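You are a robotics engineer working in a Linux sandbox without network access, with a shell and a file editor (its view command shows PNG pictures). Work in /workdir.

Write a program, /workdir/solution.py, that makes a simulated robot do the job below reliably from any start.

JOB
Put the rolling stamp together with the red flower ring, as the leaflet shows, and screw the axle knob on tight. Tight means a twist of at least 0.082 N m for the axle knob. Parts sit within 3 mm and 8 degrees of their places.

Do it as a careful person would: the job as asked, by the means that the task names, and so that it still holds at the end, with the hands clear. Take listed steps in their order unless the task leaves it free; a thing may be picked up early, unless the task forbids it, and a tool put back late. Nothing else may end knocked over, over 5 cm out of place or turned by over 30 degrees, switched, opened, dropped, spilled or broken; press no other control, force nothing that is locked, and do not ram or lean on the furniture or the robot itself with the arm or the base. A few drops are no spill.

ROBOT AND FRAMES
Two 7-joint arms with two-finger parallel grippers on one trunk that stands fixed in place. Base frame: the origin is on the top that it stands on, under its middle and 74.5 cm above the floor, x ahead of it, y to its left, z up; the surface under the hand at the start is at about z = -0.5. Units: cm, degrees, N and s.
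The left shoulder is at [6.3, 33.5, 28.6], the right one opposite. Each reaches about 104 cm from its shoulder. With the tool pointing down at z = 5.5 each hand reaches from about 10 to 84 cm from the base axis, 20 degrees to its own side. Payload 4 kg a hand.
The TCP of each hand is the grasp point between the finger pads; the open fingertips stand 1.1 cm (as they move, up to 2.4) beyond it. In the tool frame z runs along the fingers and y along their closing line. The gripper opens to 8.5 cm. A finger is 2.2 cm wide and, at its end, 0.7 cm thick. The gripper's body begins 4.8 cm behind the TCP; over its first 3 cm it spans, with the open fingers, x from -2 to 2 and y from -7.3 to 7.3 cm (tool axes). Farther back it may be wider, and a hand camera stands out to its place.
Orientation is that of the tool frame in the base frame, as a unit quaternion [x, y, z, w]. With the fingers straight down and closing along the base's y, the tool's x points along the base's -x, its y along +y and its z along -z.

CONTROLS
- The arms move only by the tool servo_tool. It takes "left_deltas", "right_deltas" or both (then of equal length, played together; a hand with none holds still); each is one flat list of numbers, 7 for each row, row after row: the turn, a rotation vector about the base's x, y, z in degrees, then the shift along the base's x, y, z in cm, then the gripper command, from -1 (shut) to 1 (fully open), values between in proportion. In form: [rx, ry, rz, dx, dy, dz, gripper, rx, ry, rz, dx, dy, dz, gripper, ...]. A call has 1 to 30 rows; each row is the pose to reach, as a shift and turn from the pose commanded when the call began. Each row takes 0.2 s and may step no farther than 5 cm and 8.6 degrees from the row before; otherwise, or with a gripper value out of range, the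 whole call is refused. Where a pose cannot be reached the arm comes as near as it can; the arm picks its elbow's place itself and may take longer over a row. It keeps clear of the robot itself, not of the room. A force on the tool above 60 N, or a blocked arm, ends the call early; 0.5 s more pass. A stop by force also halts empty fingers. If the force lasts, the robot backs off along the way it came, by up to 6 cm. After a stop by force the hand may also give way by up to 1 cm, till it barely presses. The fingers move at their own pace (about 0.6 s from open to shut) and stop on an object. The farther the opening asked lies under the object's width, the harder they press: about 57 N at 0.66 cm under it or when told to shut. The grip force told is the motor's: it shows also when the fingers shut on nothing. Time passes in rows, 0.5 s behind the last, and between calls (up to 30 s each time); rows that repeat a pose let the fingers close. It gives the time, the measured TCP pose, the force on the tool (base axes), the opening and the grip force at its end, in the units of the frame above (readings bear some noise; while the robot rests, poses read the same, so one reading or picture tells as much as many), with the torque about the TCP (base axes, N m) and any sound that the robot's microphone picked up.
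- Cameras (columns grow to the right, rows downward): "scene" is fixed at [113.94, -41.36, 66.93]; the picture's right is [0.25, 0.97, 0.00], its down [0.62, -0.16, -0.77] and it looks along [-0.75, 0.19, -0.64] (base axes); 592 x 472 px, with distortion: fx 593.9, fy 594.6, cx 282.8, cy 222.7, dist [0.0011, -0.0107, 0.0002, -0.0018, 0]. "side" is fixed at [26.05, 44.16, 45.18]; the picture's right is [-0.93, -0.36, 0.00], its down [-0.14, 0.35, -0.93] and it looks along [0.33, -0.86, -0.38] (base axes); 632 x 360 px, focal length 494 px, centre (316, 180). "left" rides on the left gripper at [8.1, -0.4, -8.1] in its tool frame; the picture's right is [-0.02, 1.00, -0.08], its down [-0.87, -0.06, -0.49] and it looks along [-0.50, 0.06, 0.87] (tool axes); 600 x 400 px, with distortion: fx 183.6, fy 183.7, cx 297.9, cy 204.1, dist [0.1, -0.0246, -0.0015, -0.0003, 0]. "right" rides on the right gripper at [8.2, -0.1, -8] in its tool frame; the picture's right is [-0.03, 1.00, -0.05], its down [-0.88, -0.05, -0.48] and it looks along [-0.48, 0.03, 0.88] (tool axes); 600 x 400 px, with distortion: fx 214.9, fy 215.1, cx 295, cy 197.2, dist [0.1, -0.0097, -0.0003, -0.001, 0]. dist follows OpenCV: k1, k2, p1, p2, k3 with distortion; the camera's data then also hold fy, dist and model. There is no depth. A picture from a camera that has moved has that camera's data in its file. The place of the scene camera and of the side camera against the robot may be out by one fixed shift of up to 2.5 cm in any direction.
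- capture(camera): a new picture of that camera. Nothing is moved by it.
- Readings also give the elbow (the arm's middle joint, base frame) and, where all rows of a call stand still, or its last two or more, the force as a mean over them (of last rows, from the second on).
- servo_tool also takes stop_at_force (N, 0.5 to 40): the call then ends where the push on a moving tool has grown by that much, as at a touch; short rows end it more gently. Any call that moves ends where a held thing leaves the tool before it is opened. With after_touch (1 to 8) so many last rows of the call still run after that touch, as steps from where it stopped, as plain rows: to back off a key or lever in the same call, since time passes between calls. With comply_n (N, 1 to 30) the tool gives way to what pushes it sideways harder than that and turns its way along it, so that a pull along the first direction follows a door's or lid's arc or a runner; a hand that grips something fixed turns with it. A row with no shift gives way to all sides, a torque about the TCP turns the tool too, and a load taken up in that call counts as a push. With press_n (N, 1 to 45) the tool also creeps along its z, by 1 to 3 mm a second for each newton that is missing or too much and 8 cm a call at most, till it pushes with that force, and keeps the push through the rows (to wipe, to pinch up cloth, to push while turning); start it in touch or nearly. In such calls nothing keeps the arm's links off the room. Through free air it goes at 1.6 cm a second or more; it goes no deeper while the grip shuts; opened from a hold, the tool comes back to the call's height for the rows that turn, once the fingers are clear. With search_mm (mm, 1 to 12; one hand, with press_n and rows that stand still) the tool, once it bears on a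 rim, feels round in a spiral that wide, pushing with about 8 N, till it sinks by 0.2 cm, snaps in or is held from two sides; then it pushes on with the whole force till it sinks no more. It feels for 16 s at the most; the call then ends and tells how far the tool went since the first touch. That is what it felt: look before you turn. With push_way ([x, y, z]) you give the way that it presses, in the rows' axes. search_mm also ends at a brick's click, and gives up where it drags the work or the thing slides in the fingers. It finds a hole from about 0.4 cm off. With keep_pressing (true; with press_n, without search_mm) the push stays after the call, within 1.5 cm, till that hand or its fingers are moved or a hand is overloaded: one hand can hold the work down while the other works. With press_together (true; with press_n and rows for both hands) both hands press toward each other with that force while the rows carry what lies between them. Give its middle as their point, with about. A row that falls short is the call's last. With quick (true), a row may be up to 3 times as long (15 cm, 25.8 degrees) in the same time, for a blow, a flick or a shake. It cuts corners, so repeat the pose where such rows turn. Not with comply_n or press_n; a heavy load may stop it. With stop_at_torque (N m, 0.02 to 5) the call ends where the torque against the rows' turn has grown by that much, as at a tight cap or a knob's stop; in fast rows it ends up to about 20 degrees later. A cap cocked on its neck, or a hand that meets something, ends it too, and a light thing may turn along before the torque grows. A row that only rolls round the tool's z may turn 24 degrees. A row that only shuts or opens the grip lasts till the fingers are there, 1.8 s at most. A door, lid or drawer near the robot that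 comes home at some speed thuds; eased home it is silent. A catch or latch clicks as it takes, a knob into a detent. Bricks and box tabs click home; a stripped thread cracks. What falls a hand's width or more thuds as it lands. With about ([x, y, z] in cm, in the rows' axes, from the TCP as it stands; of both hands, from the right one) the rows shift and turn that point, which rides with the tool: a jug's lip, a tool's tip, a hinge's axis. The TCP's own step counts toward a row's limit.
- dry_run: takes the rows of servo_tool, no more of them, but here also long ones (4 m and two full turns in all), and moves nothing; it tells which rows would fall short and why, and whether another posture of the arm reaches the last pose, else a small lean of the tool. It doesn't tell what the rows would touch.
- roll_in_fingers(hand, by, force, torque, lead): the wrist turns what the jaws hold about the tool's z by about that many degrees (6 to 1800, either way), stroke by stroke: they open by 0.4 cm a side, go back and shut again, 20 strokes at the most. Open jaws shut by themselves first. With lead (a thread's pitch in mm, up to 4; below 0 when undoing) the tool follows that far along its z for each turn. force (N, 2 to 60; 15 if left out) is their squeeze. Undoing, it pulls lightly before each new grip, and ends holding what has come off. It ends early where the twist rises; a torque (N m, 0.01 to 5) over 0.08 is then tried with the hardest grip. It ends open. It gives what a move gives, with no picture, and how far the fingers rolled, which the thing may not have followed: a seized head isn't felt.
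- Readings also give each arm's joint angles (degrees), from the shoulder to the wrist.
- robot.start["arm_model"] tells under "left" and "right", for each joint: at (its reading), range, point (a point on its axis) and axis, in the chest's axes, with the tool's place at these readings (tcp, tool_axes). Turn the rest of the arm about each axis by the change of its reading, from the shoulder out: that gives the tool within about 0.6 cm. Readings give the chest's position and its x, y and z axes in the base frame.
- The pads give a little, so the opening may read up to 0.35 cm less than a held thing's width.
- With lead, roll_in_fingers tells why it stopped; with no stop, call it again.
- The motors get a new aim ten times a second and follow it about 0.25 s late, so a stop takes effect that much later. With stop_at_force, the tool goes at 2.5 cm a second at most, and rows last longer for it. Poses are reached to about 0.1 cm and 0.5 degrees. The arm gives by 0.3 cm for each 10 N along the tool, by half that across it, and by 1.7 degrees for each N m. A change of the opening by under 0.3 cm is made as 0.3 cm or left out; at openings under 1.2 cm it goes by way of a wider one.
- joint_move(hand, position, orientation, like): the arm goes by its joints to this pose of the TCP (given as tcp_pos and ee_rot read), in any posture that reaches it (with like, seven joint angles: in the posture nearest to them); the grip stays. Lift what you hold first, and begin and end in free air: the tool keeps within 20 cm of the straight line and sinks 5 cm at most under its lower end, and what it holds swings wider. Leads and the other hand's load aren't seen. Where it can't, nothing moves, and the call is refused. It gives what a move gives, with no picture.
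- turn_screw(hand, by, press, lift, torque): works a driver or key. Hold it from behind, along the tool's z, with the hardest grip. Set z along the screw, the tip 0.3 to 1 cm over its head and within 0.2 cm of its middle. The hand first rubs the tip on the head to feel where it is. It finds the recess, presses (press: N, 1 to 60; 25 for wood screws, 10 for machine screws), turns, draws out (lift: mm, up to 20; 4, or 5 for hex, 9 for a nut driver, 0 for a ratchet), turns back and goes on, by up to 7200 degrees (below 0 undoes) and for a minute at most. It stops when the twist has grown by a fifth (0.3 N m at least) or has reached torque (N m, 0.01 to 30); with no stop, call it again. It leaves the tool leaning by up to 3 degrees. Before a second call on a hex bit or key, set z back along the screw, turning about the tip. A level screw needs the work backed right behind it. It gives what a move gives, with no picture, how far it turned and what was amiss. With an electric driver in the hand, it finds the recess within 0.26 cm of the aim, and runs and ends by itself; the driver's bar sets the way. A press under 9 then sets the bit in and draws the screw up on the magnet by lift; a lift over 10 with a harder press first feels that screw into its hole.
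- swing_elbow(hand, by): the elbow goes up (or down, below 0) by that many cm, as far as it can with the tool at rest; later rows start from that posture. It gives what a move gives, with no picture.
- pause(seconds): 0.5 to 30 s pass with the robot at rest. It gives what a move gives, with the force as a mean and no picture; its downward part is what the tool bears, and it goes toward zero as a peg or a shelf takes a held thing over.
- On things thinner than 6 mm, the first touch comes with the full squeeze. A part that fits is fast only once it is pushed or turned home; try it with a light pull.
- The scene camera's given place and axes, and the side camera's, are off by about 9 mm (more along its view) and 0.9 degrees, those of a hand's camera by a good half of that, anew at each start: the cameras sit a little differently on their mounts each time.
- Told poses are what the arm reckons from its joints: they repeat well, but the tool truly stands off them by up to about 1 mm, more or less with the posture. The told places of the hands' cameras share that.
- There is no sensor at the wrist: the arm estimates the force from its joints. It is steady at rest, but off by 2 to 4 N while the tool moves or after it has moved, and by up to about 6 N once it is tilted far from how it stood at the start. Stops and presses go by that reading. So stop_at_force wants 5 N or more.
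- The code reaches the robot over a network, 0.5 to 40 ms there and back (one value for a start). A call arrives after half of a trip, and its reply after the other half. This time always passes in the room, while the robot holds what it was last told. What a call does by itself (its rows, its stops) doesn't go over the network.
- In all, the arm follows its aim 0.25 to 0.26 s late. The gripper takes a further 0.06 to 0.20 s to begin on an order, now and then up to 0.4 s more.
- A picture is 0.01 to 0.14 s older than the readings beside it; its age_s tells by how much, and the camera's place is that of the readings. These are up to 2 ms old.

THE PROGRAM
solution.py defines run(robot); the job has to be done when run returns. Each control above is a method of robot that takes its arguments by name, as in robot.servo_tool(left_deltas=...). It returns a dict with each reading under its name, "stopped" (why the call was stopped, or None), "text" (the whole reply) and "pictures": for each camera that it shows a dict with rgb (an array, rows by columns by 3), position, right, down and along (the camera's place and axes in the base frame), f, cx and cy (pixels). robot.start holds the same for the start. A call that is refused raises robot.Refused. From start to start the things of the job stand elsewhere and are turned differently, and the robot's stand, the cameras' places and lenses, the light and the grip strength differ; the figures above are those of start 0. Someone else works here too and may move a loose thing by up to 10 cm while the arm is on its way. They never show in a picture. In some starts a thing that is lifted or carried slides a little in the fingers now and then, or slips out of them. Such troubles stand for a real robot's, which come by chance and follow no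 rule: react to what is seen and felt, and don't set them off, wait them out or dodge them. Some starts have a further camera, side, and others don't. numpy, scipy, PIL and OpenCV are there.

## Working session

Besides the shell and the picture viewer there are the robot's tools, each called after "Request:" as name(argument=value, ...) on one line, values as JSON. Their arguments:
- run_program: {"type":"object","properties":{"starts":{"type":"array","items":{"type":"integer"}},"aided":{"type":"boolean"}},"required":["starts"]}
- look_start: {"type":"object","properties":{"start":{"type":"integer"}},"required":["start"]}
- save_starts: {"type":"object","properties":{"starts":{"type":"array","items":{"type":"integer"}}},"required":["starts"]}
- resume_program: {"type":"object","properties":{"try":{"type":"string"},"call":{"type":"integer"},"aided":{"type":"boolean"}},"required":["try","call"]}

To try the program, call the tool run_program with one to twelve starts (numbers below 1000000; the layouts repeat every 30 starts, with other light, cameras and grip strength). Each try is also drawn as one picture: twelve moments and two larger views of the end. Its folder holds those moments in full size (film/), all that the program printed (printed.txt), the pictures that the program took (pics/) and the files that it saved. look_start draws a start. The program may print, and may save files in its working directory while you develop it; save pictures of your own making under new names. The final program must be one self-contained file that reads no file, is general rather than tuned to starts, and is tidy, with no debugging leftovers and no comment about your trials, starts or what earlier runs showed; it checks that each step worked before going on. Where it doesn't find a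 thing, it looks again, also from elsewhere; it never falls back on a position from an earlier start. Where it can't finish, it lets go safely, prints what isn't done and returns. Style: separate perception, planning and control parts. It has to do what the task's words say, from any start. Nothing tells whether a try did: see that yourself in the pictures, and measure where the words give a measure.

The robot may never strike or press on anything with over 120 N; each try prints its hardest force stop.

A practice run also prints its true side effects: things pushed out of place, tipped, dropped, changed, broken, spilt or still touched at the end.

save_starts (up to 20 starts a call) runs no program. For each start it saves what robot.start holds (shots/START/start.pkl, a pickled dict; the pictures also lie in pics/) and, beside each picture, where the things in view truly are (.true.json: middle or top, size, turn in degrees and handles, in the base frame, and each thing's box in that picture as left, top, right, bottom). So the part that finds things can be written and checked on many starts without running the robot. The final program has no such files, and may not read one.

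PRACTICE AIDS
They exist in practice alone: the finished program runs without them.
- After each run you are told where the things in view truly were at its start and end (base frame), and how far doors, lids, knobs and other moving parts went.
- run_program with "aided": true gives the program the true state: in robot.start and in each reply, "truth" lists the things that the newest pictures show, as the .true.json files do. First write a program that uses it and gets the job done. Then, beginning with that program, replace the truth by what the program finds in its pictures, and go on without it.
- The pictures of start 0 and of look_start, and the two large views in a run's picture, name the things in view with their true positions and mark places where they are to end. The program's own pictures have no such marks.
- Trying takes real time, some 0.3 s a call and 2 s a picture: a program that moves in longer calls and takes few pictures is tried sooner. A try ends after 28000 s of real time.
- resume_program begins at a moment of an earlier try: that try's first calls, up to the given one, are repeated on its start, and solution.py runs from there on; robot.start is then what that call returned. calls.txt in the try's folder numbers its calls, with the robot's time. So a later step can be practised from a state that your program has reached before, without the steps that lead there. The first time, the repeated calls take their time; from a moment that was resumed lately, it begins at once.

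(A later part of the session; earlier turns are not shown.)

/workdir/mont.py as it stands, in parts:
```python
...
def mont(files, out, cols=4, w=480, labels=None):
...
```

```bash
cd /workdir && ls && cat devlib.py && cat meas.py && cat mont.py && cat solution.py
```

```text
__pycache__
devlib.py
meas.pkl
meas.py
mont.py
pics
runs
shots
solution.py
start0
v
import numpy as np, pickle
from scipy.spatial.transform import Rotation as Rot
def down(yaw, tilt=0):
    return Rot.from_euler('z', yaw, degrees=True)*Rot.from_euler('y', -tilt, degrees=True)*Rot.from_quat([1,0,0,0])
class Dev:
    def __init__(s, robot, h):
        s.robot=robot; s.h=h; s.r=robot.start; s.log=[]; s.sync(); s.g=1.0
        s.truth={t['name']:t for t in robot.start.get('truth',[])}
    def sync(s):
        s.p=np.array(s.r[s.h+'_tcp_pos']); s.R=Rot.from_quat(s.r[s.h+'_ee_rot'])
    def upd(s,r):
        for t in r.get('truth',[]): s.truth[t['name']]=t
    def show(s,tag=''):
        r=s.r;h=s.h
        print(tag,'t',r['clock'],'p',r[h+'_tcp_pos'],'F',r[h+'_force'],'T',r[h+'_torque'],'w',r[h+'_gripper_width'],r[h+'_gripper_force'],'q',r[h+'_joint angles'],r['stopped'])
    def extra(s):
        std=('clock','left_','right_','chest','left joints','right joints')
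        print('   ',[l for l in s.r['text'].split('\n') if not l.startswith(std)])
    def move(s,p=None,R=None,g=None,step=4,rstep=8,hold=0,**kw):
        p=s.p if p is None else np.array(p,float); R=s.R if R is None else R
        if g is not None: s.g=g
        rv=(R*s.R.inv()).as_rotvec(degrees=True); d=p-s.p
        n=int(max(np.linalg.norm(rv)/rstep,np.linalg.norm(d)/step))+1
        rows=[]
        for i in list(range(1,n+1))+[n]*hold: rows+=[*(rv*i/n),*(d*i/n),s.g]
        s.r=s.robot.servo_tool(**{s.h+'_deltas':[float(x) for x in rows]},**kw); s.upd(s.r)
        s.p,s.R=p,R
        if s.r['stopped'] or 'press_n' in kw or np.linalg.norm(np.array(s.r[s.h+'_tcp_pos'])-p)>0.5: s.sync(); s.show('resync'); s.extra()
        return s.r
    def jump(s,p,R,like=(0,20,0,90,0,70,0)):
        s.r=s.robot.joint_move(hand=s.h,position=[float(x) for x in p],orientation=list(R.as_quat()),like=list(like)); s.upd(s.r)
        s.p,s.R=np.array(p,float),R
    def snap(s,tag,cam=None):
        cam=cam or s.h
        r=s.robot.capture(camera=cam); s.upd(r)
        e=dict(tag=tag,pic=r['pictures'][cam],r={k:v for k,v in s.r.items() if k not in('pictures','truth')},truth=dict(s.truth),h=s.h,cmd=(s.p.copy(),s.R.as_quat()))
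        s.log.append(e); return e
    def save(s): pickle.dump(s.log,open('log.pkl','wb'))
    def axle(s):
        t=s.truth['roller handle']; a=np.radians(t['yaw'])
        return np.array(t['centre'][:2])-7.65*np.array([np.cos(a),np.sin(a)])
"""dev: measure dimensions with free radii / heights and hand-eye by bundle adjustment"""
import numpy as np, cv2, pickle, sys
from scipy.spatial.transform import Rotation as Rot
from scipy.optimize import least_squares
from scipy.ndimage import map_coordinates
def cam(pic,d):
    R=np.array([pic['right'],pic['down'],pic['along']]).T
    U,_,V=np.linalg.svd(R); R=U@V
    return R@Rot.from_rotvec(d[:3]).as_matrix(), pic['position']+R@d[3:6]
def proj(pic,d,P):
    R,c=cam(pic,d); q=(P-c)@R; x,y=q[...,0]/q[...,2],q[...,1]/q[...,2]
    k1,k2,p1,p2,k3=pic.get('dist',np.zeros(5)); r2=x*x+y*y; s=1+r2*(k1+r2*(k2+r2*k3))
    return np.stack([pic['f']*(x*s+2*p1*x*y+p2*(r2+2*x*x))+pic['cx'],pic.get('fy',pic['f'])*(y*s+p1*(r2+2*y*y)+2*p2*x*y)+pic['cy']],-1)
# circles: (radius, height, which)
C={'spacer':[(1.07,1.0,'all'),(0.46,1.0,'all')],
 'axle knob':[(1.4,1.3,'far'),(0.42,1.3,'all')],
 'flower ring':[(2.65,2.6,'all'),(2.2,2.6,'all')],
 'roller drum':[(2.1,3.1,'all'),(0.46,3.1,'all'),(2.45,0.3,'near')],
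 'side disc':[(2.45,0.3,'far'),(0.46,1.2,'all'),(1.1,1.2,'all')],
 'axle':[(2.2,0.6,'far')]}
L=pickle.load(open(sys.argv[1],'rb'))
V=[e for e in L if e['tag'] in C]
z0=V[0]['truth']['project board']['foot_top_z'][1]
names=list(C); x0=[0]*6; idx={}
for n in names:
    if n=='axle':
        t=V[0]['truth']['roller handle']; a=np.radians(t['yaw']); c=np.array(t['centre'][:2])-7.65*np.array([np.cos(a),np.sin(a)])
    else: c=V[0]['truth'][n]['centre'][:2]
    idx[n]=len(x0); x0+=list(c)
    for r,h,_ in C[n]: x0+=[r,h+z0]
x=np.array(x0,float); x0=x.copy()
def pts(x,n,k,ang):
    i=idx[n]; r,h=x[i+2+2*k:i+4+2*k]
    return np.stack([x[i]+r*np.cos(ang),x[i+1]+r*np.sin(ang),h+0*ang],-1)
for it,rng in enumerate([12,8,5,3,2,2,2]):
    obs=[]
    for e in V:
        n=e['tag']; pic=e['pic']; im=cv2.GaussianBlur(pic['rgb'].astype(np.float32),(0,0),0.8)
        for k,(r,h,w) in enumerate(C[n]):
            if it<2 and not(n in('flower ring',) and k==0 or r<0.5 or n=='axle'): continue
            ang=np.linspace(0,2*np.pi,48,endpoint=False)
            v=pic['position'][:2]-x[idx[n]:idx[n]+2]; f=np.cos(ang-np.arctan2(v[1],v[0]))
            if w=='far': ang=ang[f<0.1]
            if w=='near': ang=ang[f>0.1]
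            u=proj(pic,x,pts(x,n,k,ang)); t=proj(pic,x,pts(x,n,k,ang+0.01))-u; t/=np.linalg.norm(t,axis=1)[:,None]; nr=np.c_[t[:,1],-t[:,0]]
            s=np.arange(-rng-0.5,rng+0.51,0.1); Q=u[:,None]+s[None,:,None]*nr[:,None]
            pr=np.stack([map_coordinates(im[...,c],[Q[...,1],Q[...,0]],order=1,mode='nearest') for c in range(3)],-1)
            g=np.linalg.norm(pr[:,10:]-pr[:,:-10],axis=-1); j=g.argmax(1); ok=(j>0)&(j<g.shape[1]-1)
            q=u+s[5:-5][j][:,None]*nr
            obs.append((pic,n,k,ang[ok],q[ok],nr[ok]))
    def res(x):
        out=[((proj(pic,x,pts(x,n,k,ang))-q)*nr).sum(1) for pic,n,k,ang,q,nr in obs]
        w=np.r_[[100]*3,[1]*3,np.ones(len(x)-6)*(100 if it<2 else 1)]
        return np.concatenate(out+[(x-x0)*w])
    s=least_squares(res,x,loss='cauchy',f_scale=max(rng/6,0.3),max_nfev=12); x=s.x
    print(it,np.median(abs(s.fun)),np.degrees(x[:3]).round(2),x[3:6].round(3))
for n in names:
    i=idx[n]; print(n,(x[i:i+2]-x0[i:i+2]).round(3),[(round(x[i+2+2*k],3),round(x[i+3+2*k]-z0,3)) for k in range(len(C[n]))])
pickle.dump((x,idx),open('meas.pkl','wb'))
for pic,n,k,ang,q,nr in obs:
    r=((proj(pic,x,pts(x,n,k,ang))-q)*nr).sum(1)
    if C[n][k][0]<0.5 or (n=='flower ring' and k==0):
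        sh=least_squares(lambda p:nr@p[:2]+p[2]-r,[0,0,0],loss='cauchy',f_scale=0.3).x; print(n,sh.round(2),end=' | ')
import sys, cv2, numpy as np
def mont(files, out, cols=4, w=480, labels=None):
    ims=[]
    for i,f in enumerate(files):
        im=cv2.imread(f) if isinstance(f,str) else f
        if im is None: im=np.zeros((300,400,3),np.uint8)
        im=cv2.resize(im,(w,int(im.shape[0]*w/im.shape[1])),interpolation=cv2.INTER_AREA if w<im.shape[1] else cv2.INTER_CUBIC)
        if labels: cv2.putText(im,str(labels[i]),(5,20),0,0.7,(255,0,255),2)
        ims.append(im)
    h=max(i.shape[0] for i in ims)
    rows=(len(ims)+cols-1)//cols
    M=np.zeros((rows*h,cols*w,3),np.uint8)
    for i,im in enumerate(ims):
        M[(i//cols)*h:(i//cols)*h+im.shape[0],(i%cols)*w:(i%cols+1)*w]=im
    cv2.imwrite(out,M)
import sys; sys.path.insert(0,'/workdir')
from devlib import *
G=lambda w: w/4.25-1
def run(robot):
    d=Dev(robot,'left'); d.g=G(3.8); z0=0.4
    def tr():
        d.snap('t'); k=d.truth['axle knob']; return k['centre'][2],k['yaw'],d.truth['roller handle']['yaw']
    def rest(s=1.5):
        r=robot.pause(seconds=s); 
        T=np.array(r['right_torque']); F=np.array(r['right_force']); lever=(np.array(r['right_tcp_pos'])-r['left_tcp_pos'])/100
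        return r['left_torque'][2], round(T[2]+np.cross(lever,F)[2],3)
    d.move(hold=2)
    c=[57.36,28.72]; z=8.6
    last=tr()[1]; tot=0
    for k in range(6):
        d.move([c[0],c[1],z],down(75),g=G(3.8),rstep=10,hold=1)
        d.move(g=G(2.0),hold=3); d.show('grip'); print(rest())
        for yaw in ((-75,) if k<2 else (50,25,0,-25,-50,-75)):
            d.move([c[0],c[1],z],down(yaw),rstep=8); a=tr(); tot+=(last-a[1]+30)%360-30; last=a[1]
            print(k,yaw,'knob',a,'tot',tot,'rest',rest(),d.r['stopped'],[l for l in d.r['text'].split('\n') if 'sound' in l or 'hear' in l])
        d.move(g=G(3.8),hold=2); print('open',rest()); z-=0.04
    print(d.r['text'])
    d.save()
```

```bash
cd /workdir && python -c "
import pickle, pprint
s=pickle.load(open('shots/0/start.pkl','rb'))
for k,v in s.items():
    if k=='pictures':
        for c,p in v.items():
            print(c,{kk:(vv if kk!='rgb' else vv.shape) for kk,vv in p.items()})
    else:
        print(k,':',v)
"; cat shots/0/pics/000_scene.true.json
```

```text
stopped : None
text : clock: 0.0
left_tcp_pos: [45.86, 3.22, 36.09]
left_ee_rot: [0.0, 1.0, 0.0, 0.0]
left_force: [0.0, 0.0, 0.0]
left_torque: [0.0, 0.0, 0.0]
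left_gripper_width: 8.52
left_gripper_force: 0.1
left_joint angles: [29.5, 26.5, -12.7, 62.8, 5.6, 91.2, 139.2]
left_elbow: [22.5, 24.28, 66.29]
right_tcp_pos: [37.88, -46.19, 32.85]
right_ee_rot: [0.0, 1.0, 0.0, 0.0]
right_force: [0.0, 0.0, 0.0]
right_torque: [0.0, 0.0, 0.0]
right_gripper_width: 8.52
right_gripper_force: 0.0
right_joint angles: [0.6, 4.9, 25.7, 97.8, -2.1, 77.8, -154.5]
right_elbow: [9.9, -33.59, 70.48]
chest position: [-0.01, 0.01, 28.56]
chest axes: [[1.0, 0.0, 0.0], [0.0, 1.0, 0.0], [0.0, 0.0, 1.0]]
clock : 0.0
left_tcp_pos : [45.86, 3.22, 36.09]
left_ee_rot : [0.0, 1.0, 0.0, 0.0]
left_force : [0.0, 0.0, 0.0]
left_torque : [0.0, 0.0, 0.0]
left_gripper_width : 8.52
left_gripper_force : 0.1
left_joint angles : [29.5, 26.5, -12.7, 62.8, 5.6, 91.2, 139.2]
left_elbow : [22.5, 24.28, 66.29]
right_tcp_pos : [37.88, -46.19, 32.85]
right_ee_rot : [0.0, 1.0, 0.0, 0.0]
right_force : [0.0, 0.0, 0.0]
right_torque : [0.0, 0.0, 0.0]
right_gripper_width : 8.52
right_gripper_force : 0.0
right_joint angles : [0.6, 4.9, 25.7, 97.8, -2.1, 77.8, -154.5]
right_elbow : [9.9, -33.59, 70.48]
chest position : [-0.01, 0.01, 28.56]
chest axes : [[1.0, 0.0, 0.0], [0.0, 1.0, 0.0], [0.0, 0.0, 1.0]]
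scene {'position': array([113.94, -41.36,  66.93]), 'right': array([0.2484, 0.9687, 0.    ]), 'down': array([ 0.6169, -0.1582, -0.771 ]), 'along': array([-0.7468,  0.1915, -0.6369]), 'f': 593.9, 'cx': 282.8, 'cy': 222.7, 'fy': 594.6, 'dist': array([ 0.0011, -0.0107,  0.0002, -0.0018,  0.    ]), 'model': 'radial', 'age_s': 0.077, 'rgb': (472, 592, 3)}
right {'position': array([ 29.77, -46.27,  40.9 ]), 'right': array([0.0299, 0.9982, 0.0524]), 'down': array([ 0.8761, -0.0514,  0.4794]), 'along': array([ 0.4812,  0.0316, -0.8761]), 'f': 214.9, 'cx': 295.0, 'cy': 197.2, 'fy': 215.1, 'dist': array([ 0.1   , -0.0097, -0.0003, -0.001 ,  0.    ]), 'model': 'radial', 'age_s': 0.035, 'rgb': (400, 600, 3)}
left {'position': array([37.75,  2.78, 44.15]), 'right': array([0.0179, 0.9963, 0.0842]), 'down': array([ 0.8676, -0.0574,  0.494 ]), 'along': array([ 0.497 ,  0.0641, -0.8654]), 'f': 183.6, 'cx': 297.9, 'cy': 204.1, 'fy': 183.7, 'dist': array([ 0.1   , -0.0246, -0.0015, -0.0003,  0.    ]), 'model': 'radial', 'age_s': 0.035, 'rgb': (400, 600, 3)}
side {'position': array([26.05, 44.16, 45.18]), 'right': array([-0.9333, -0.3591,  0.    ]), 'down': array([-0.1357,  0.3528, -0.9258]), 'along': array([ 0.3325, -0.864 , -0.378 ]), 'f': 494.5, 'cx': 316.0, 'cy': 180.0, 'age_s': 0.055, 'rgb': (360, 632, 3)}
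arm_model : {'left': {'at': [29.52, 26.53, -12.71, 62.78, 5.63, 91.23, 139.18], 'range': [[-175.0, 175.0], [-126.0, 126.0], [-175.0, 175.0], [2.0, 145.0], [-175.0, 175.0], [-117.0, 117.0], [-175.0, 175.0]], 'point': [[6.0, 33.0, -12.83], [6.26, 33.47, 0.0], [14.76, 29.39, 18.83], [22.52, 24.28, 37.71], [37.87, 10.18, 38.23], [45.88, 3.25, 38.46], [45.87, 3.23, 21.72]], 'axis': [[0.0, 0.0, -1.0], [0.4927, 0.8702, 0.0], [0.3887, -0.2201, 0.8947], [0.652, 0.7518, -0.0983], [0.7567, -0.6534, 0.0219], [0.6536, 0.7569, -0.0003], [0.0001, -0.0004, -1.0]], 'slides': [False, False, False, False, False, False, False], 'tcp': [45.87, 3.22, 7.51], 'tool_axes': [[-1.0, -0.0002, -0.0001], [-0.0002, 1.0, -0.0004], [0.0001, -0.0004, -1.0]]}, 'right': {'at': [0.64, 4.89, 25.74, 97.81, -2.15, 77.81, -154.55], 'range': [[-175.0, 175.0], [-126.0, 126.0], [-175.0, 175.0], [2.0, 145.0], [-175.0, 175.0], [-117.0, 117.0], [-175.0, 175.0]], 'point': [[6.0, -33.0, -12.83], [6.01, -33.54, 0.0], [7.81, -34.15, 20.97], [9.87, -33.56, 41.9], [28.53, -41.75, 37.47], [37.88, -46.18, 35.23], [37.88, -46.17, 18.49]], 'axis': [[0.0, 0.0, 1.0], [-0.0111, 0.9999, 0.0], [-0.0852, -0.0009, -0.9964], [0.4227, 0.9055, -0.037], [-0.8823, 0.4205, 0.2114], [0.4302, 0.9027, -0.0004], [0.0004, 0.0003, 1.0]], 'slides': [False, False, False, False, False, False, False], 'tcp': [37.88, -46.18, 4.28], 'tool_axes': [[-1.0, 0.0005, 0.0004], [0.0005, 1.0, -0.0003], [-0.0004, -0.0003, -1.0]]}}
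{"time_s": 0.0, "things": [{"name": "roller handle", "centre": [52.4, -22.5, 3.5], "size": [19.7, 4.4, 6.7], "yaw": 109.0, "tilt": 0, "foot_top_z": [0.2, 6.8], "box": [244, 256, 356, 331]}, {"name": "spacer", "centre": [66.9, -46.3, 0.7], "size": [2.2, 2.1, 1.0], "yaw": 84.0, "tilt": 0, "foot_top_z": [0.2, 1.2], "box": [139, 401, 158, 421]}, {"name": "roller drum", "centre": [34.6, -14.4, 1.7], "size": [4.9, 4.9, 3.1], "yaw": -53.0, "tilt": 0, "foot_top_z": [0.2, 3.3], "box": [304, 200, 331, 229]}, {"name": "flower ring", "centre": [42.9, -33.2, 1.5], "size": [5.3, 5.3, 2.6], "yaw": -170.0, "tilt": 0, "foot_top_z": [0.2, 2.8], "box": [202, 246, 237, 280]}, {"name": "side disc", "centre": [25.9, -19.9, 0.8], "size": [4.9, 4.9, 1.2], "yaw": 165.0, "tilt": 0, "foot_top_z": [0.2, 1.4], "box": [262, 189, 289, 205]}, {"name": "axle knob", "centre": [67.2, -32.6, 0.8], "size": [2.8, 2.8, 1.3], "yaw": -97.0, "tilt": 0, "foot_top_z": [0.2, 1.5], "box": [245, 377, 268, 400]}, {"name": "rolling stamp leaflet", "centre": [33.9, -54.2, 12.7], "size": [42.0, 19.3, 26.5], "yaw": 137.0, "tilt": 0, "foot_top_z": [-0.5, 26.0], "box": [-30, 54, 206, 370]}, {"name": "dot ring", "centre": [57.4, -48.9, 1.5], "size": [5.3, 5.3, 2.6], "yaw": 130.0, "tilt": 0, "foot_top_z": [0.2, 2.8], "box": [102, 331, 145, 375]}, {"name": "project board", "centre": [51.9, -31.4, -0.2], "size": [55.0, 26.0, 0.7], "yaw": 130.0, "tilt": 0, "foot_top_z": [-0.5, 0.2], "box": [33, 196, 404, 474]}]}
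```

View /workdir/start0/pics/000_scene.png

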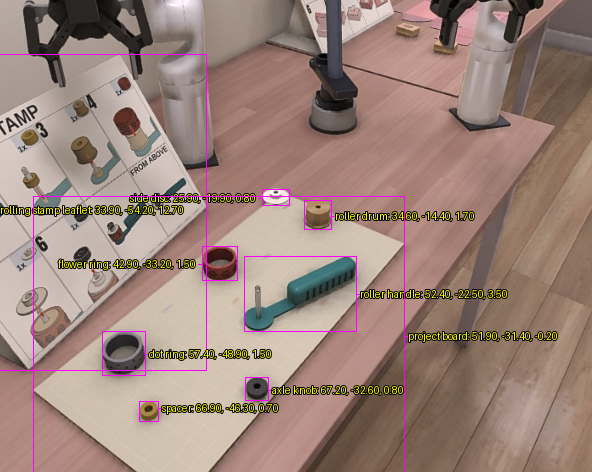

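```bash
cd /workdir && python -c "
from mont import mont
mont([f'shots/{i}/pics/000_scene.png' for i in range(20)],'v/a.png',5,380,list(range(20)))
mont([f'shots/{i}/pics/000_scene.png' for i in range(20,40)],'v/b.png',5,380,list(range(20,40)))
"
```

```text
(no output)
```

View /workdir/v/a.png

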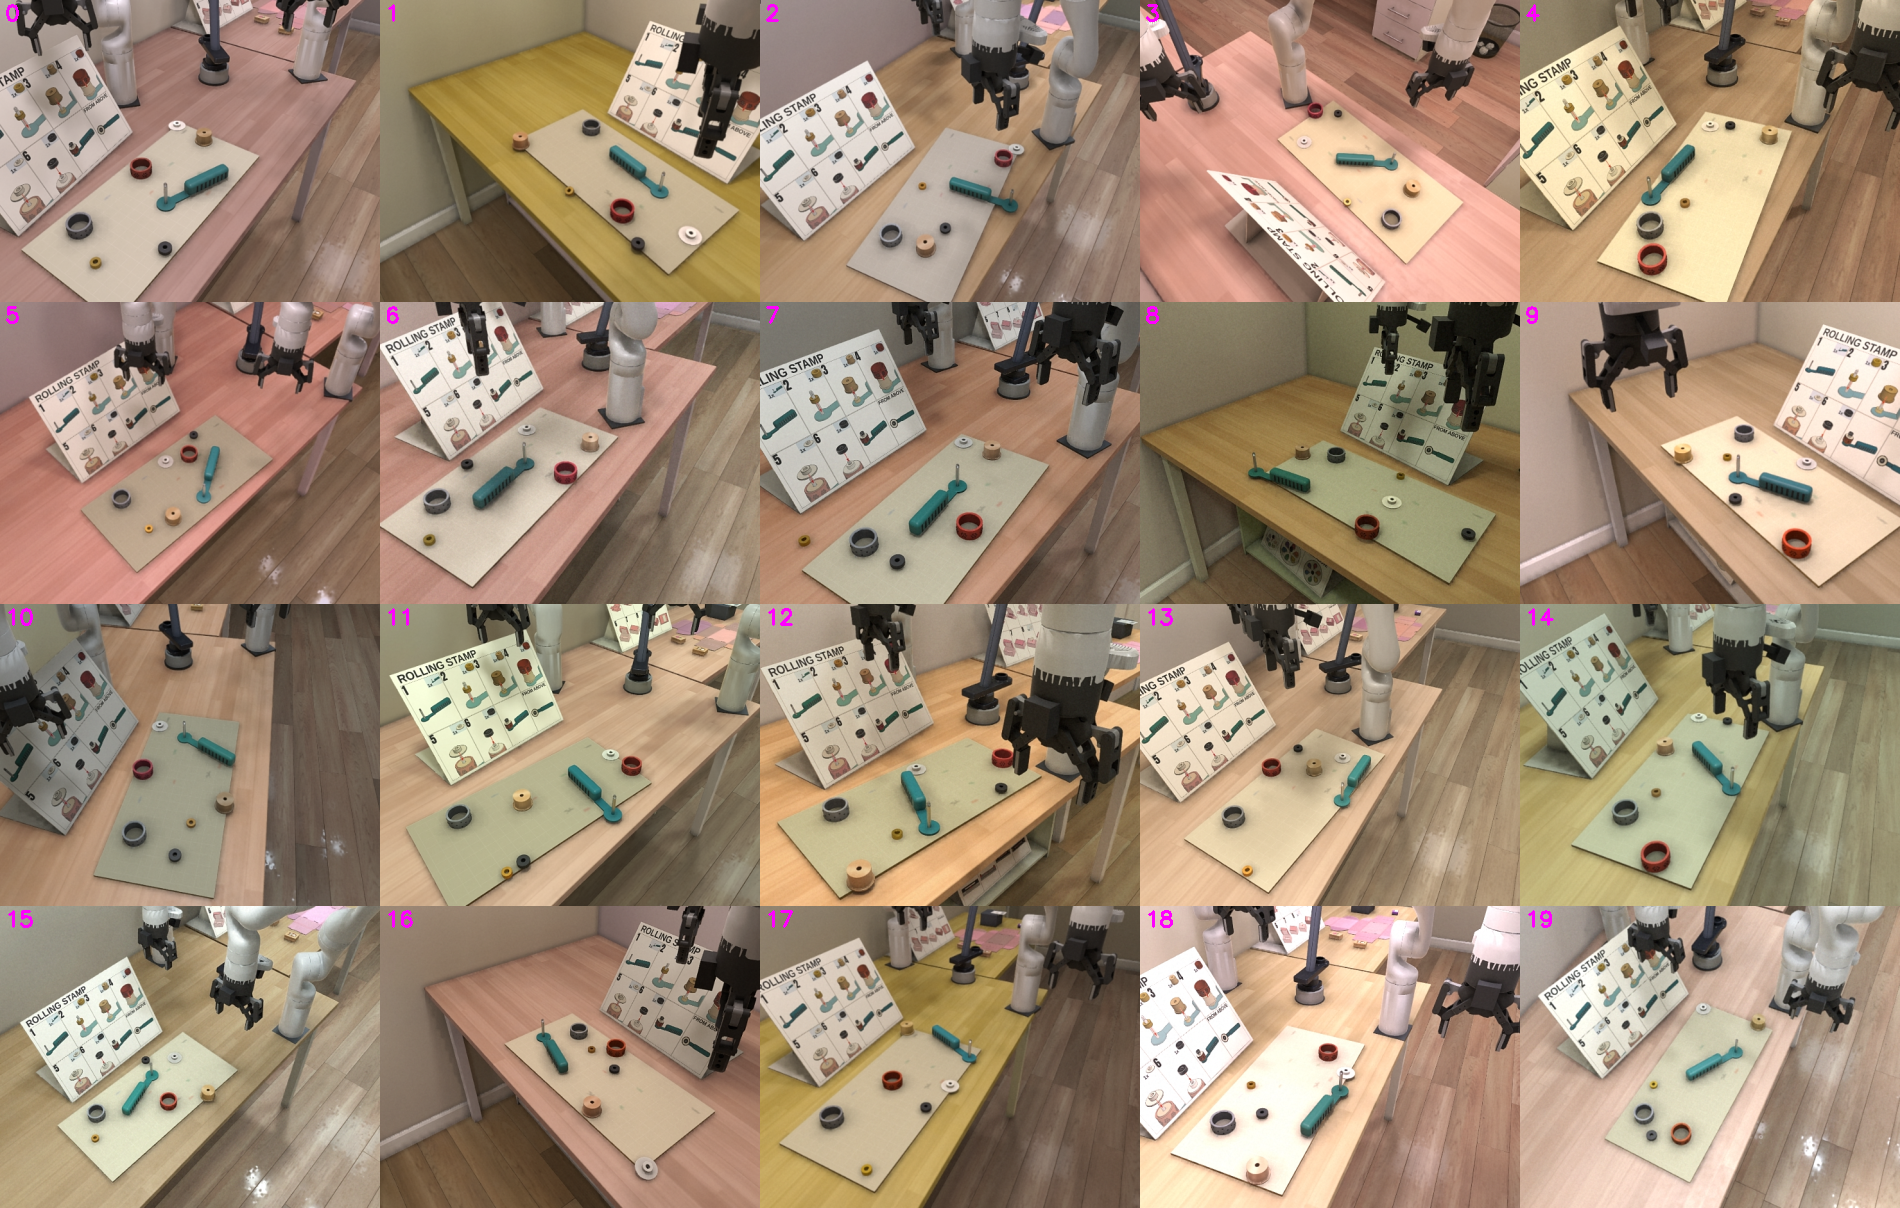

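View /workdir/v/b.png

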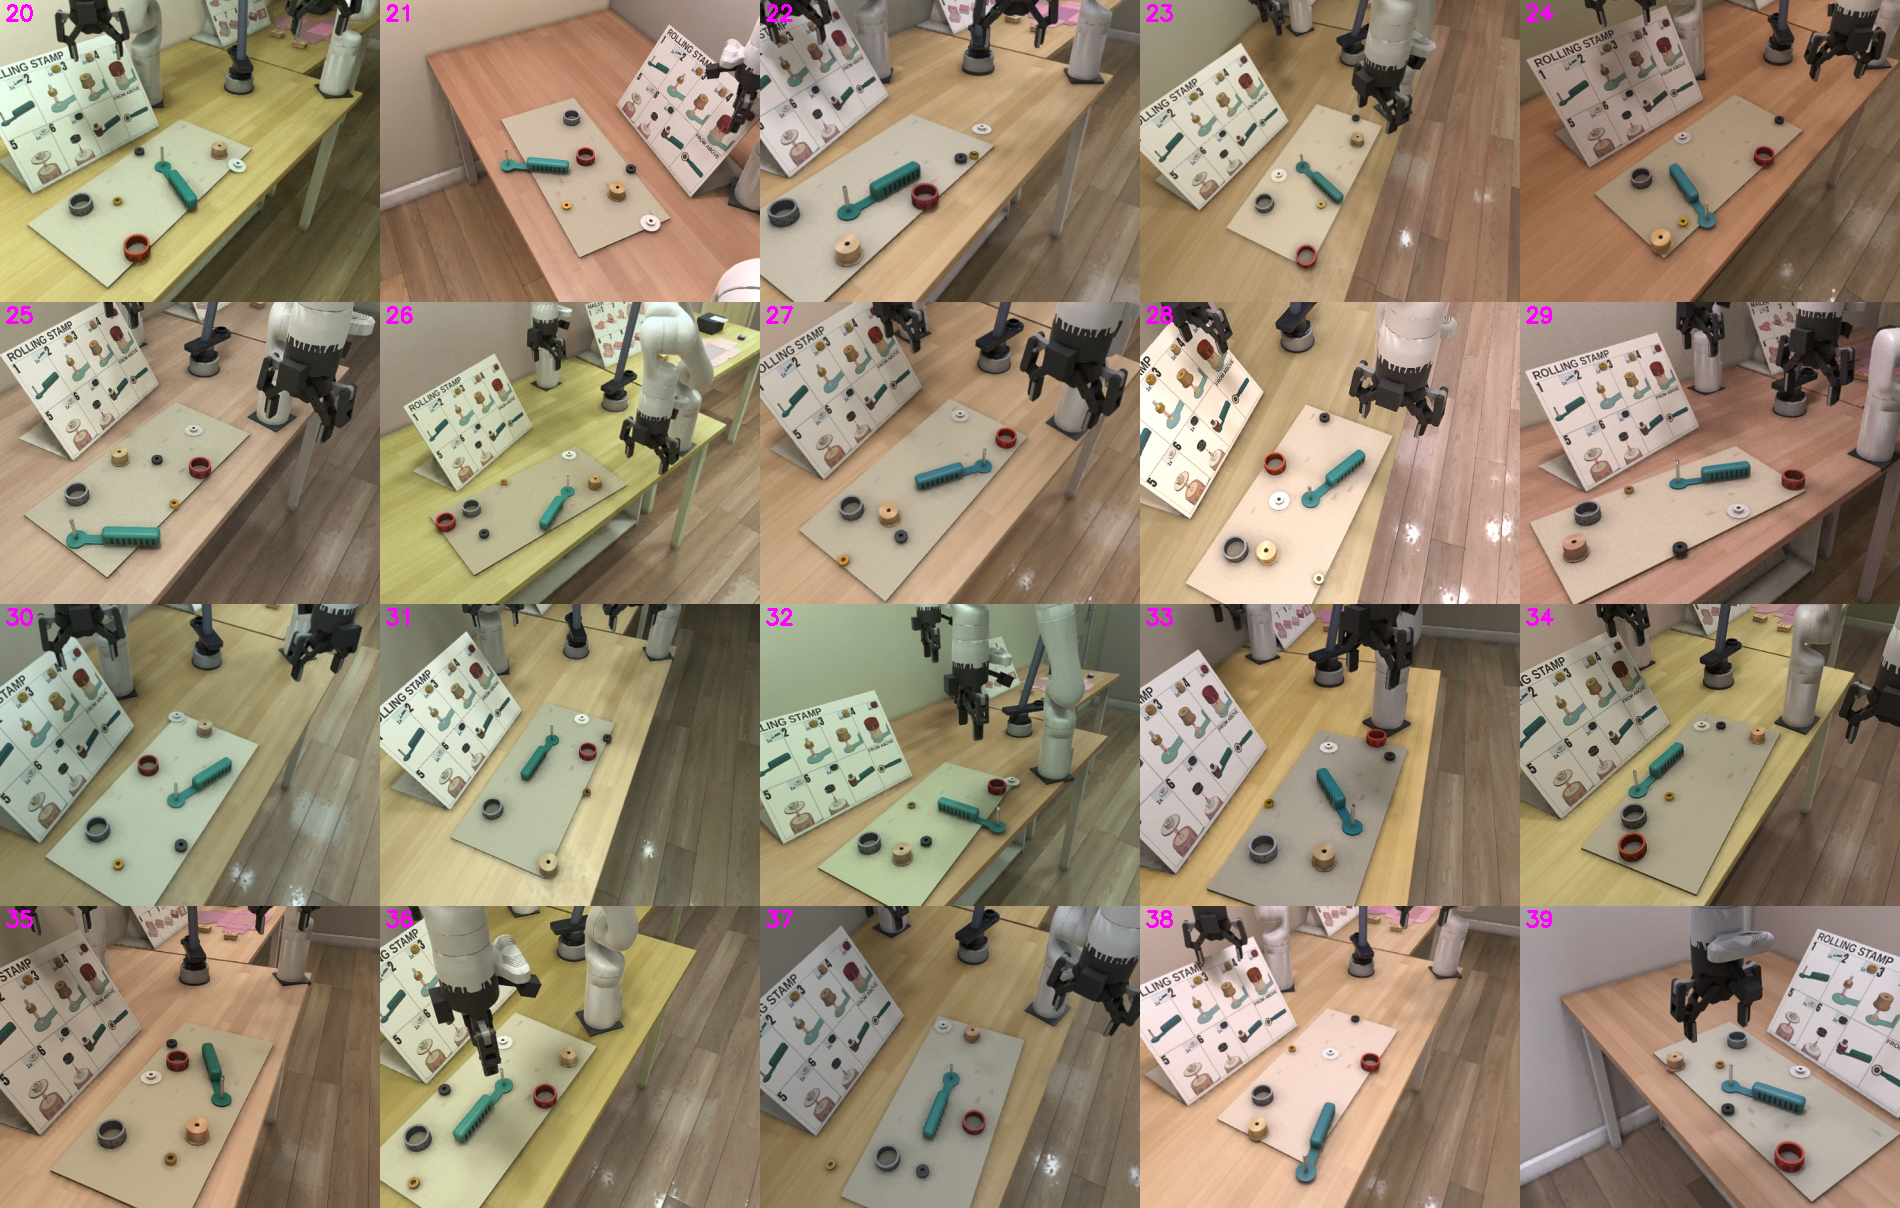

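```bash
cd /workdir && cat > lay.py <<'E'
import json, glob, numpy as np, pickle
def truth(s):
    T={}
    for f in glob.glob(f'/workdir/shots/{s}/pics/*.true.json'):
        for t in json.load(open(f))['things']: T[t['name']]=t
    return T
def start(s): return pickle.load(open(f'/workdir/shots/{s}/start.pkl','rb'))
E
cat > /tmp/top.py <<'E'
import sys; sys.path.insert(0,'/workdir')
from lay import *; import cv2
from mont import mont
ims=[]
for s in range(30):
    T=truth(s); im=np.full((420,380,3),255,np.uint8); k=2.8
    P=lambda p:(int(190-p[1]*k*0.9),int(390-p[0]*k*0.9*1.3/1.3-20))
    P=lambda p:(int(190-p[1]*2.4),int(330-p[0]*2.4))
    for n,t in T.items():
        c=np.array(t['centre'][:2]); a=np.radians(t['yaw']); u=np.array([np.cos(a),np.sin(a)]); v=np.array([-u[1],u[0]])
        if t['size'][0]>10:
            cv2.polylines(im,[np.array([P(c+i*u*t['size'][0]/2+j*v*t['size'][1]/2) for i,j in((1,1),(1,-1),(-1,-1),(-1,1))])],True,(120,120,0) if 'handle' in n else (0,0,0))
            if 'handle' in n: cv2.circle(im,P(c-7.65*u),3,(120,120,0),-1)
            if 'board' in n: cv2.line(im,P(c+60*v-100*u),P(c+60*v+100*u),(200,0,200))
        else: cv2.circle(im,P(c),int(t['size'][0]*1.2),{'spacer':(0,200,230),'roller drum':(80,140,200),'flower ring':(0,0,255),'side disc':(200,200,200),'axle knob':(0,0,0),'dot ring':(110,110,110)}.get(n,(0,255,0)),-1)
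    S=start(s)
    for h,y in(('left',33),('right',-33)):
        cv2.circle(im,P((6,y)),11,(255,0,0),1); cv2.circle(im,P((6,y)),int(72*2.4),(255,220,220),1)
        cv2.polylines(im,[np.array([P((6,y)),P(S[h+'_elbow']),P(S[h+'_tcp_pos'])])],False,(255,0,0))
    ims.append(im[60:370])
mont(ims,'/workdir/v/a.png',6,330,list(range(30)))
E
python /tmp/top.py; python - <<'E'
import pickle,cv2,numpy as np
L=pickle.load(open('/workdir/runs/004_start9/log.pkl','rb'))
print([e['tag'] for e in L])
import sys; sys.path.insert(0,'/workdir')
from mont import mont
ims=[e['pic']['rgb'][...,::-1].copy() for e in L if 'leaf' in e['tag']]
mont(ims,'/workdir/v/b.png',2,900)
E
```

```text
['over', 'spacer', 'spacer', 'spacer', 'spacer', 'spacer', 'spacer', 'axle knob', 'axle knob', 'axle knob', 'axle knob', 'axle knob', 'axle knob', 'flower ring', 'flower ring', 'flower ring', 'flower ring', 'flower ring', 'flower ring', 'roller drum', 'roller drum', 'roller drum', 'roller drum', 'roller drum', 'roller drum', 'side disc', 'side disc', 'side disc', 'side disc', 'side disc', 'side disc', 'axle', 'axle', 'axle', 'axle', 'axle', 'axle', 'axle side', 'axle side', 'handle', 'handle', 'handle', 'handle', 'finger 8.5', 'finger 7', 'finger 6', 'finger 5', 'finger 4', 'finger 3', 'finger 2', 'finger 1', 'finger 0', 'leaflet', 'leaflet', 'scene', 'side']
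```

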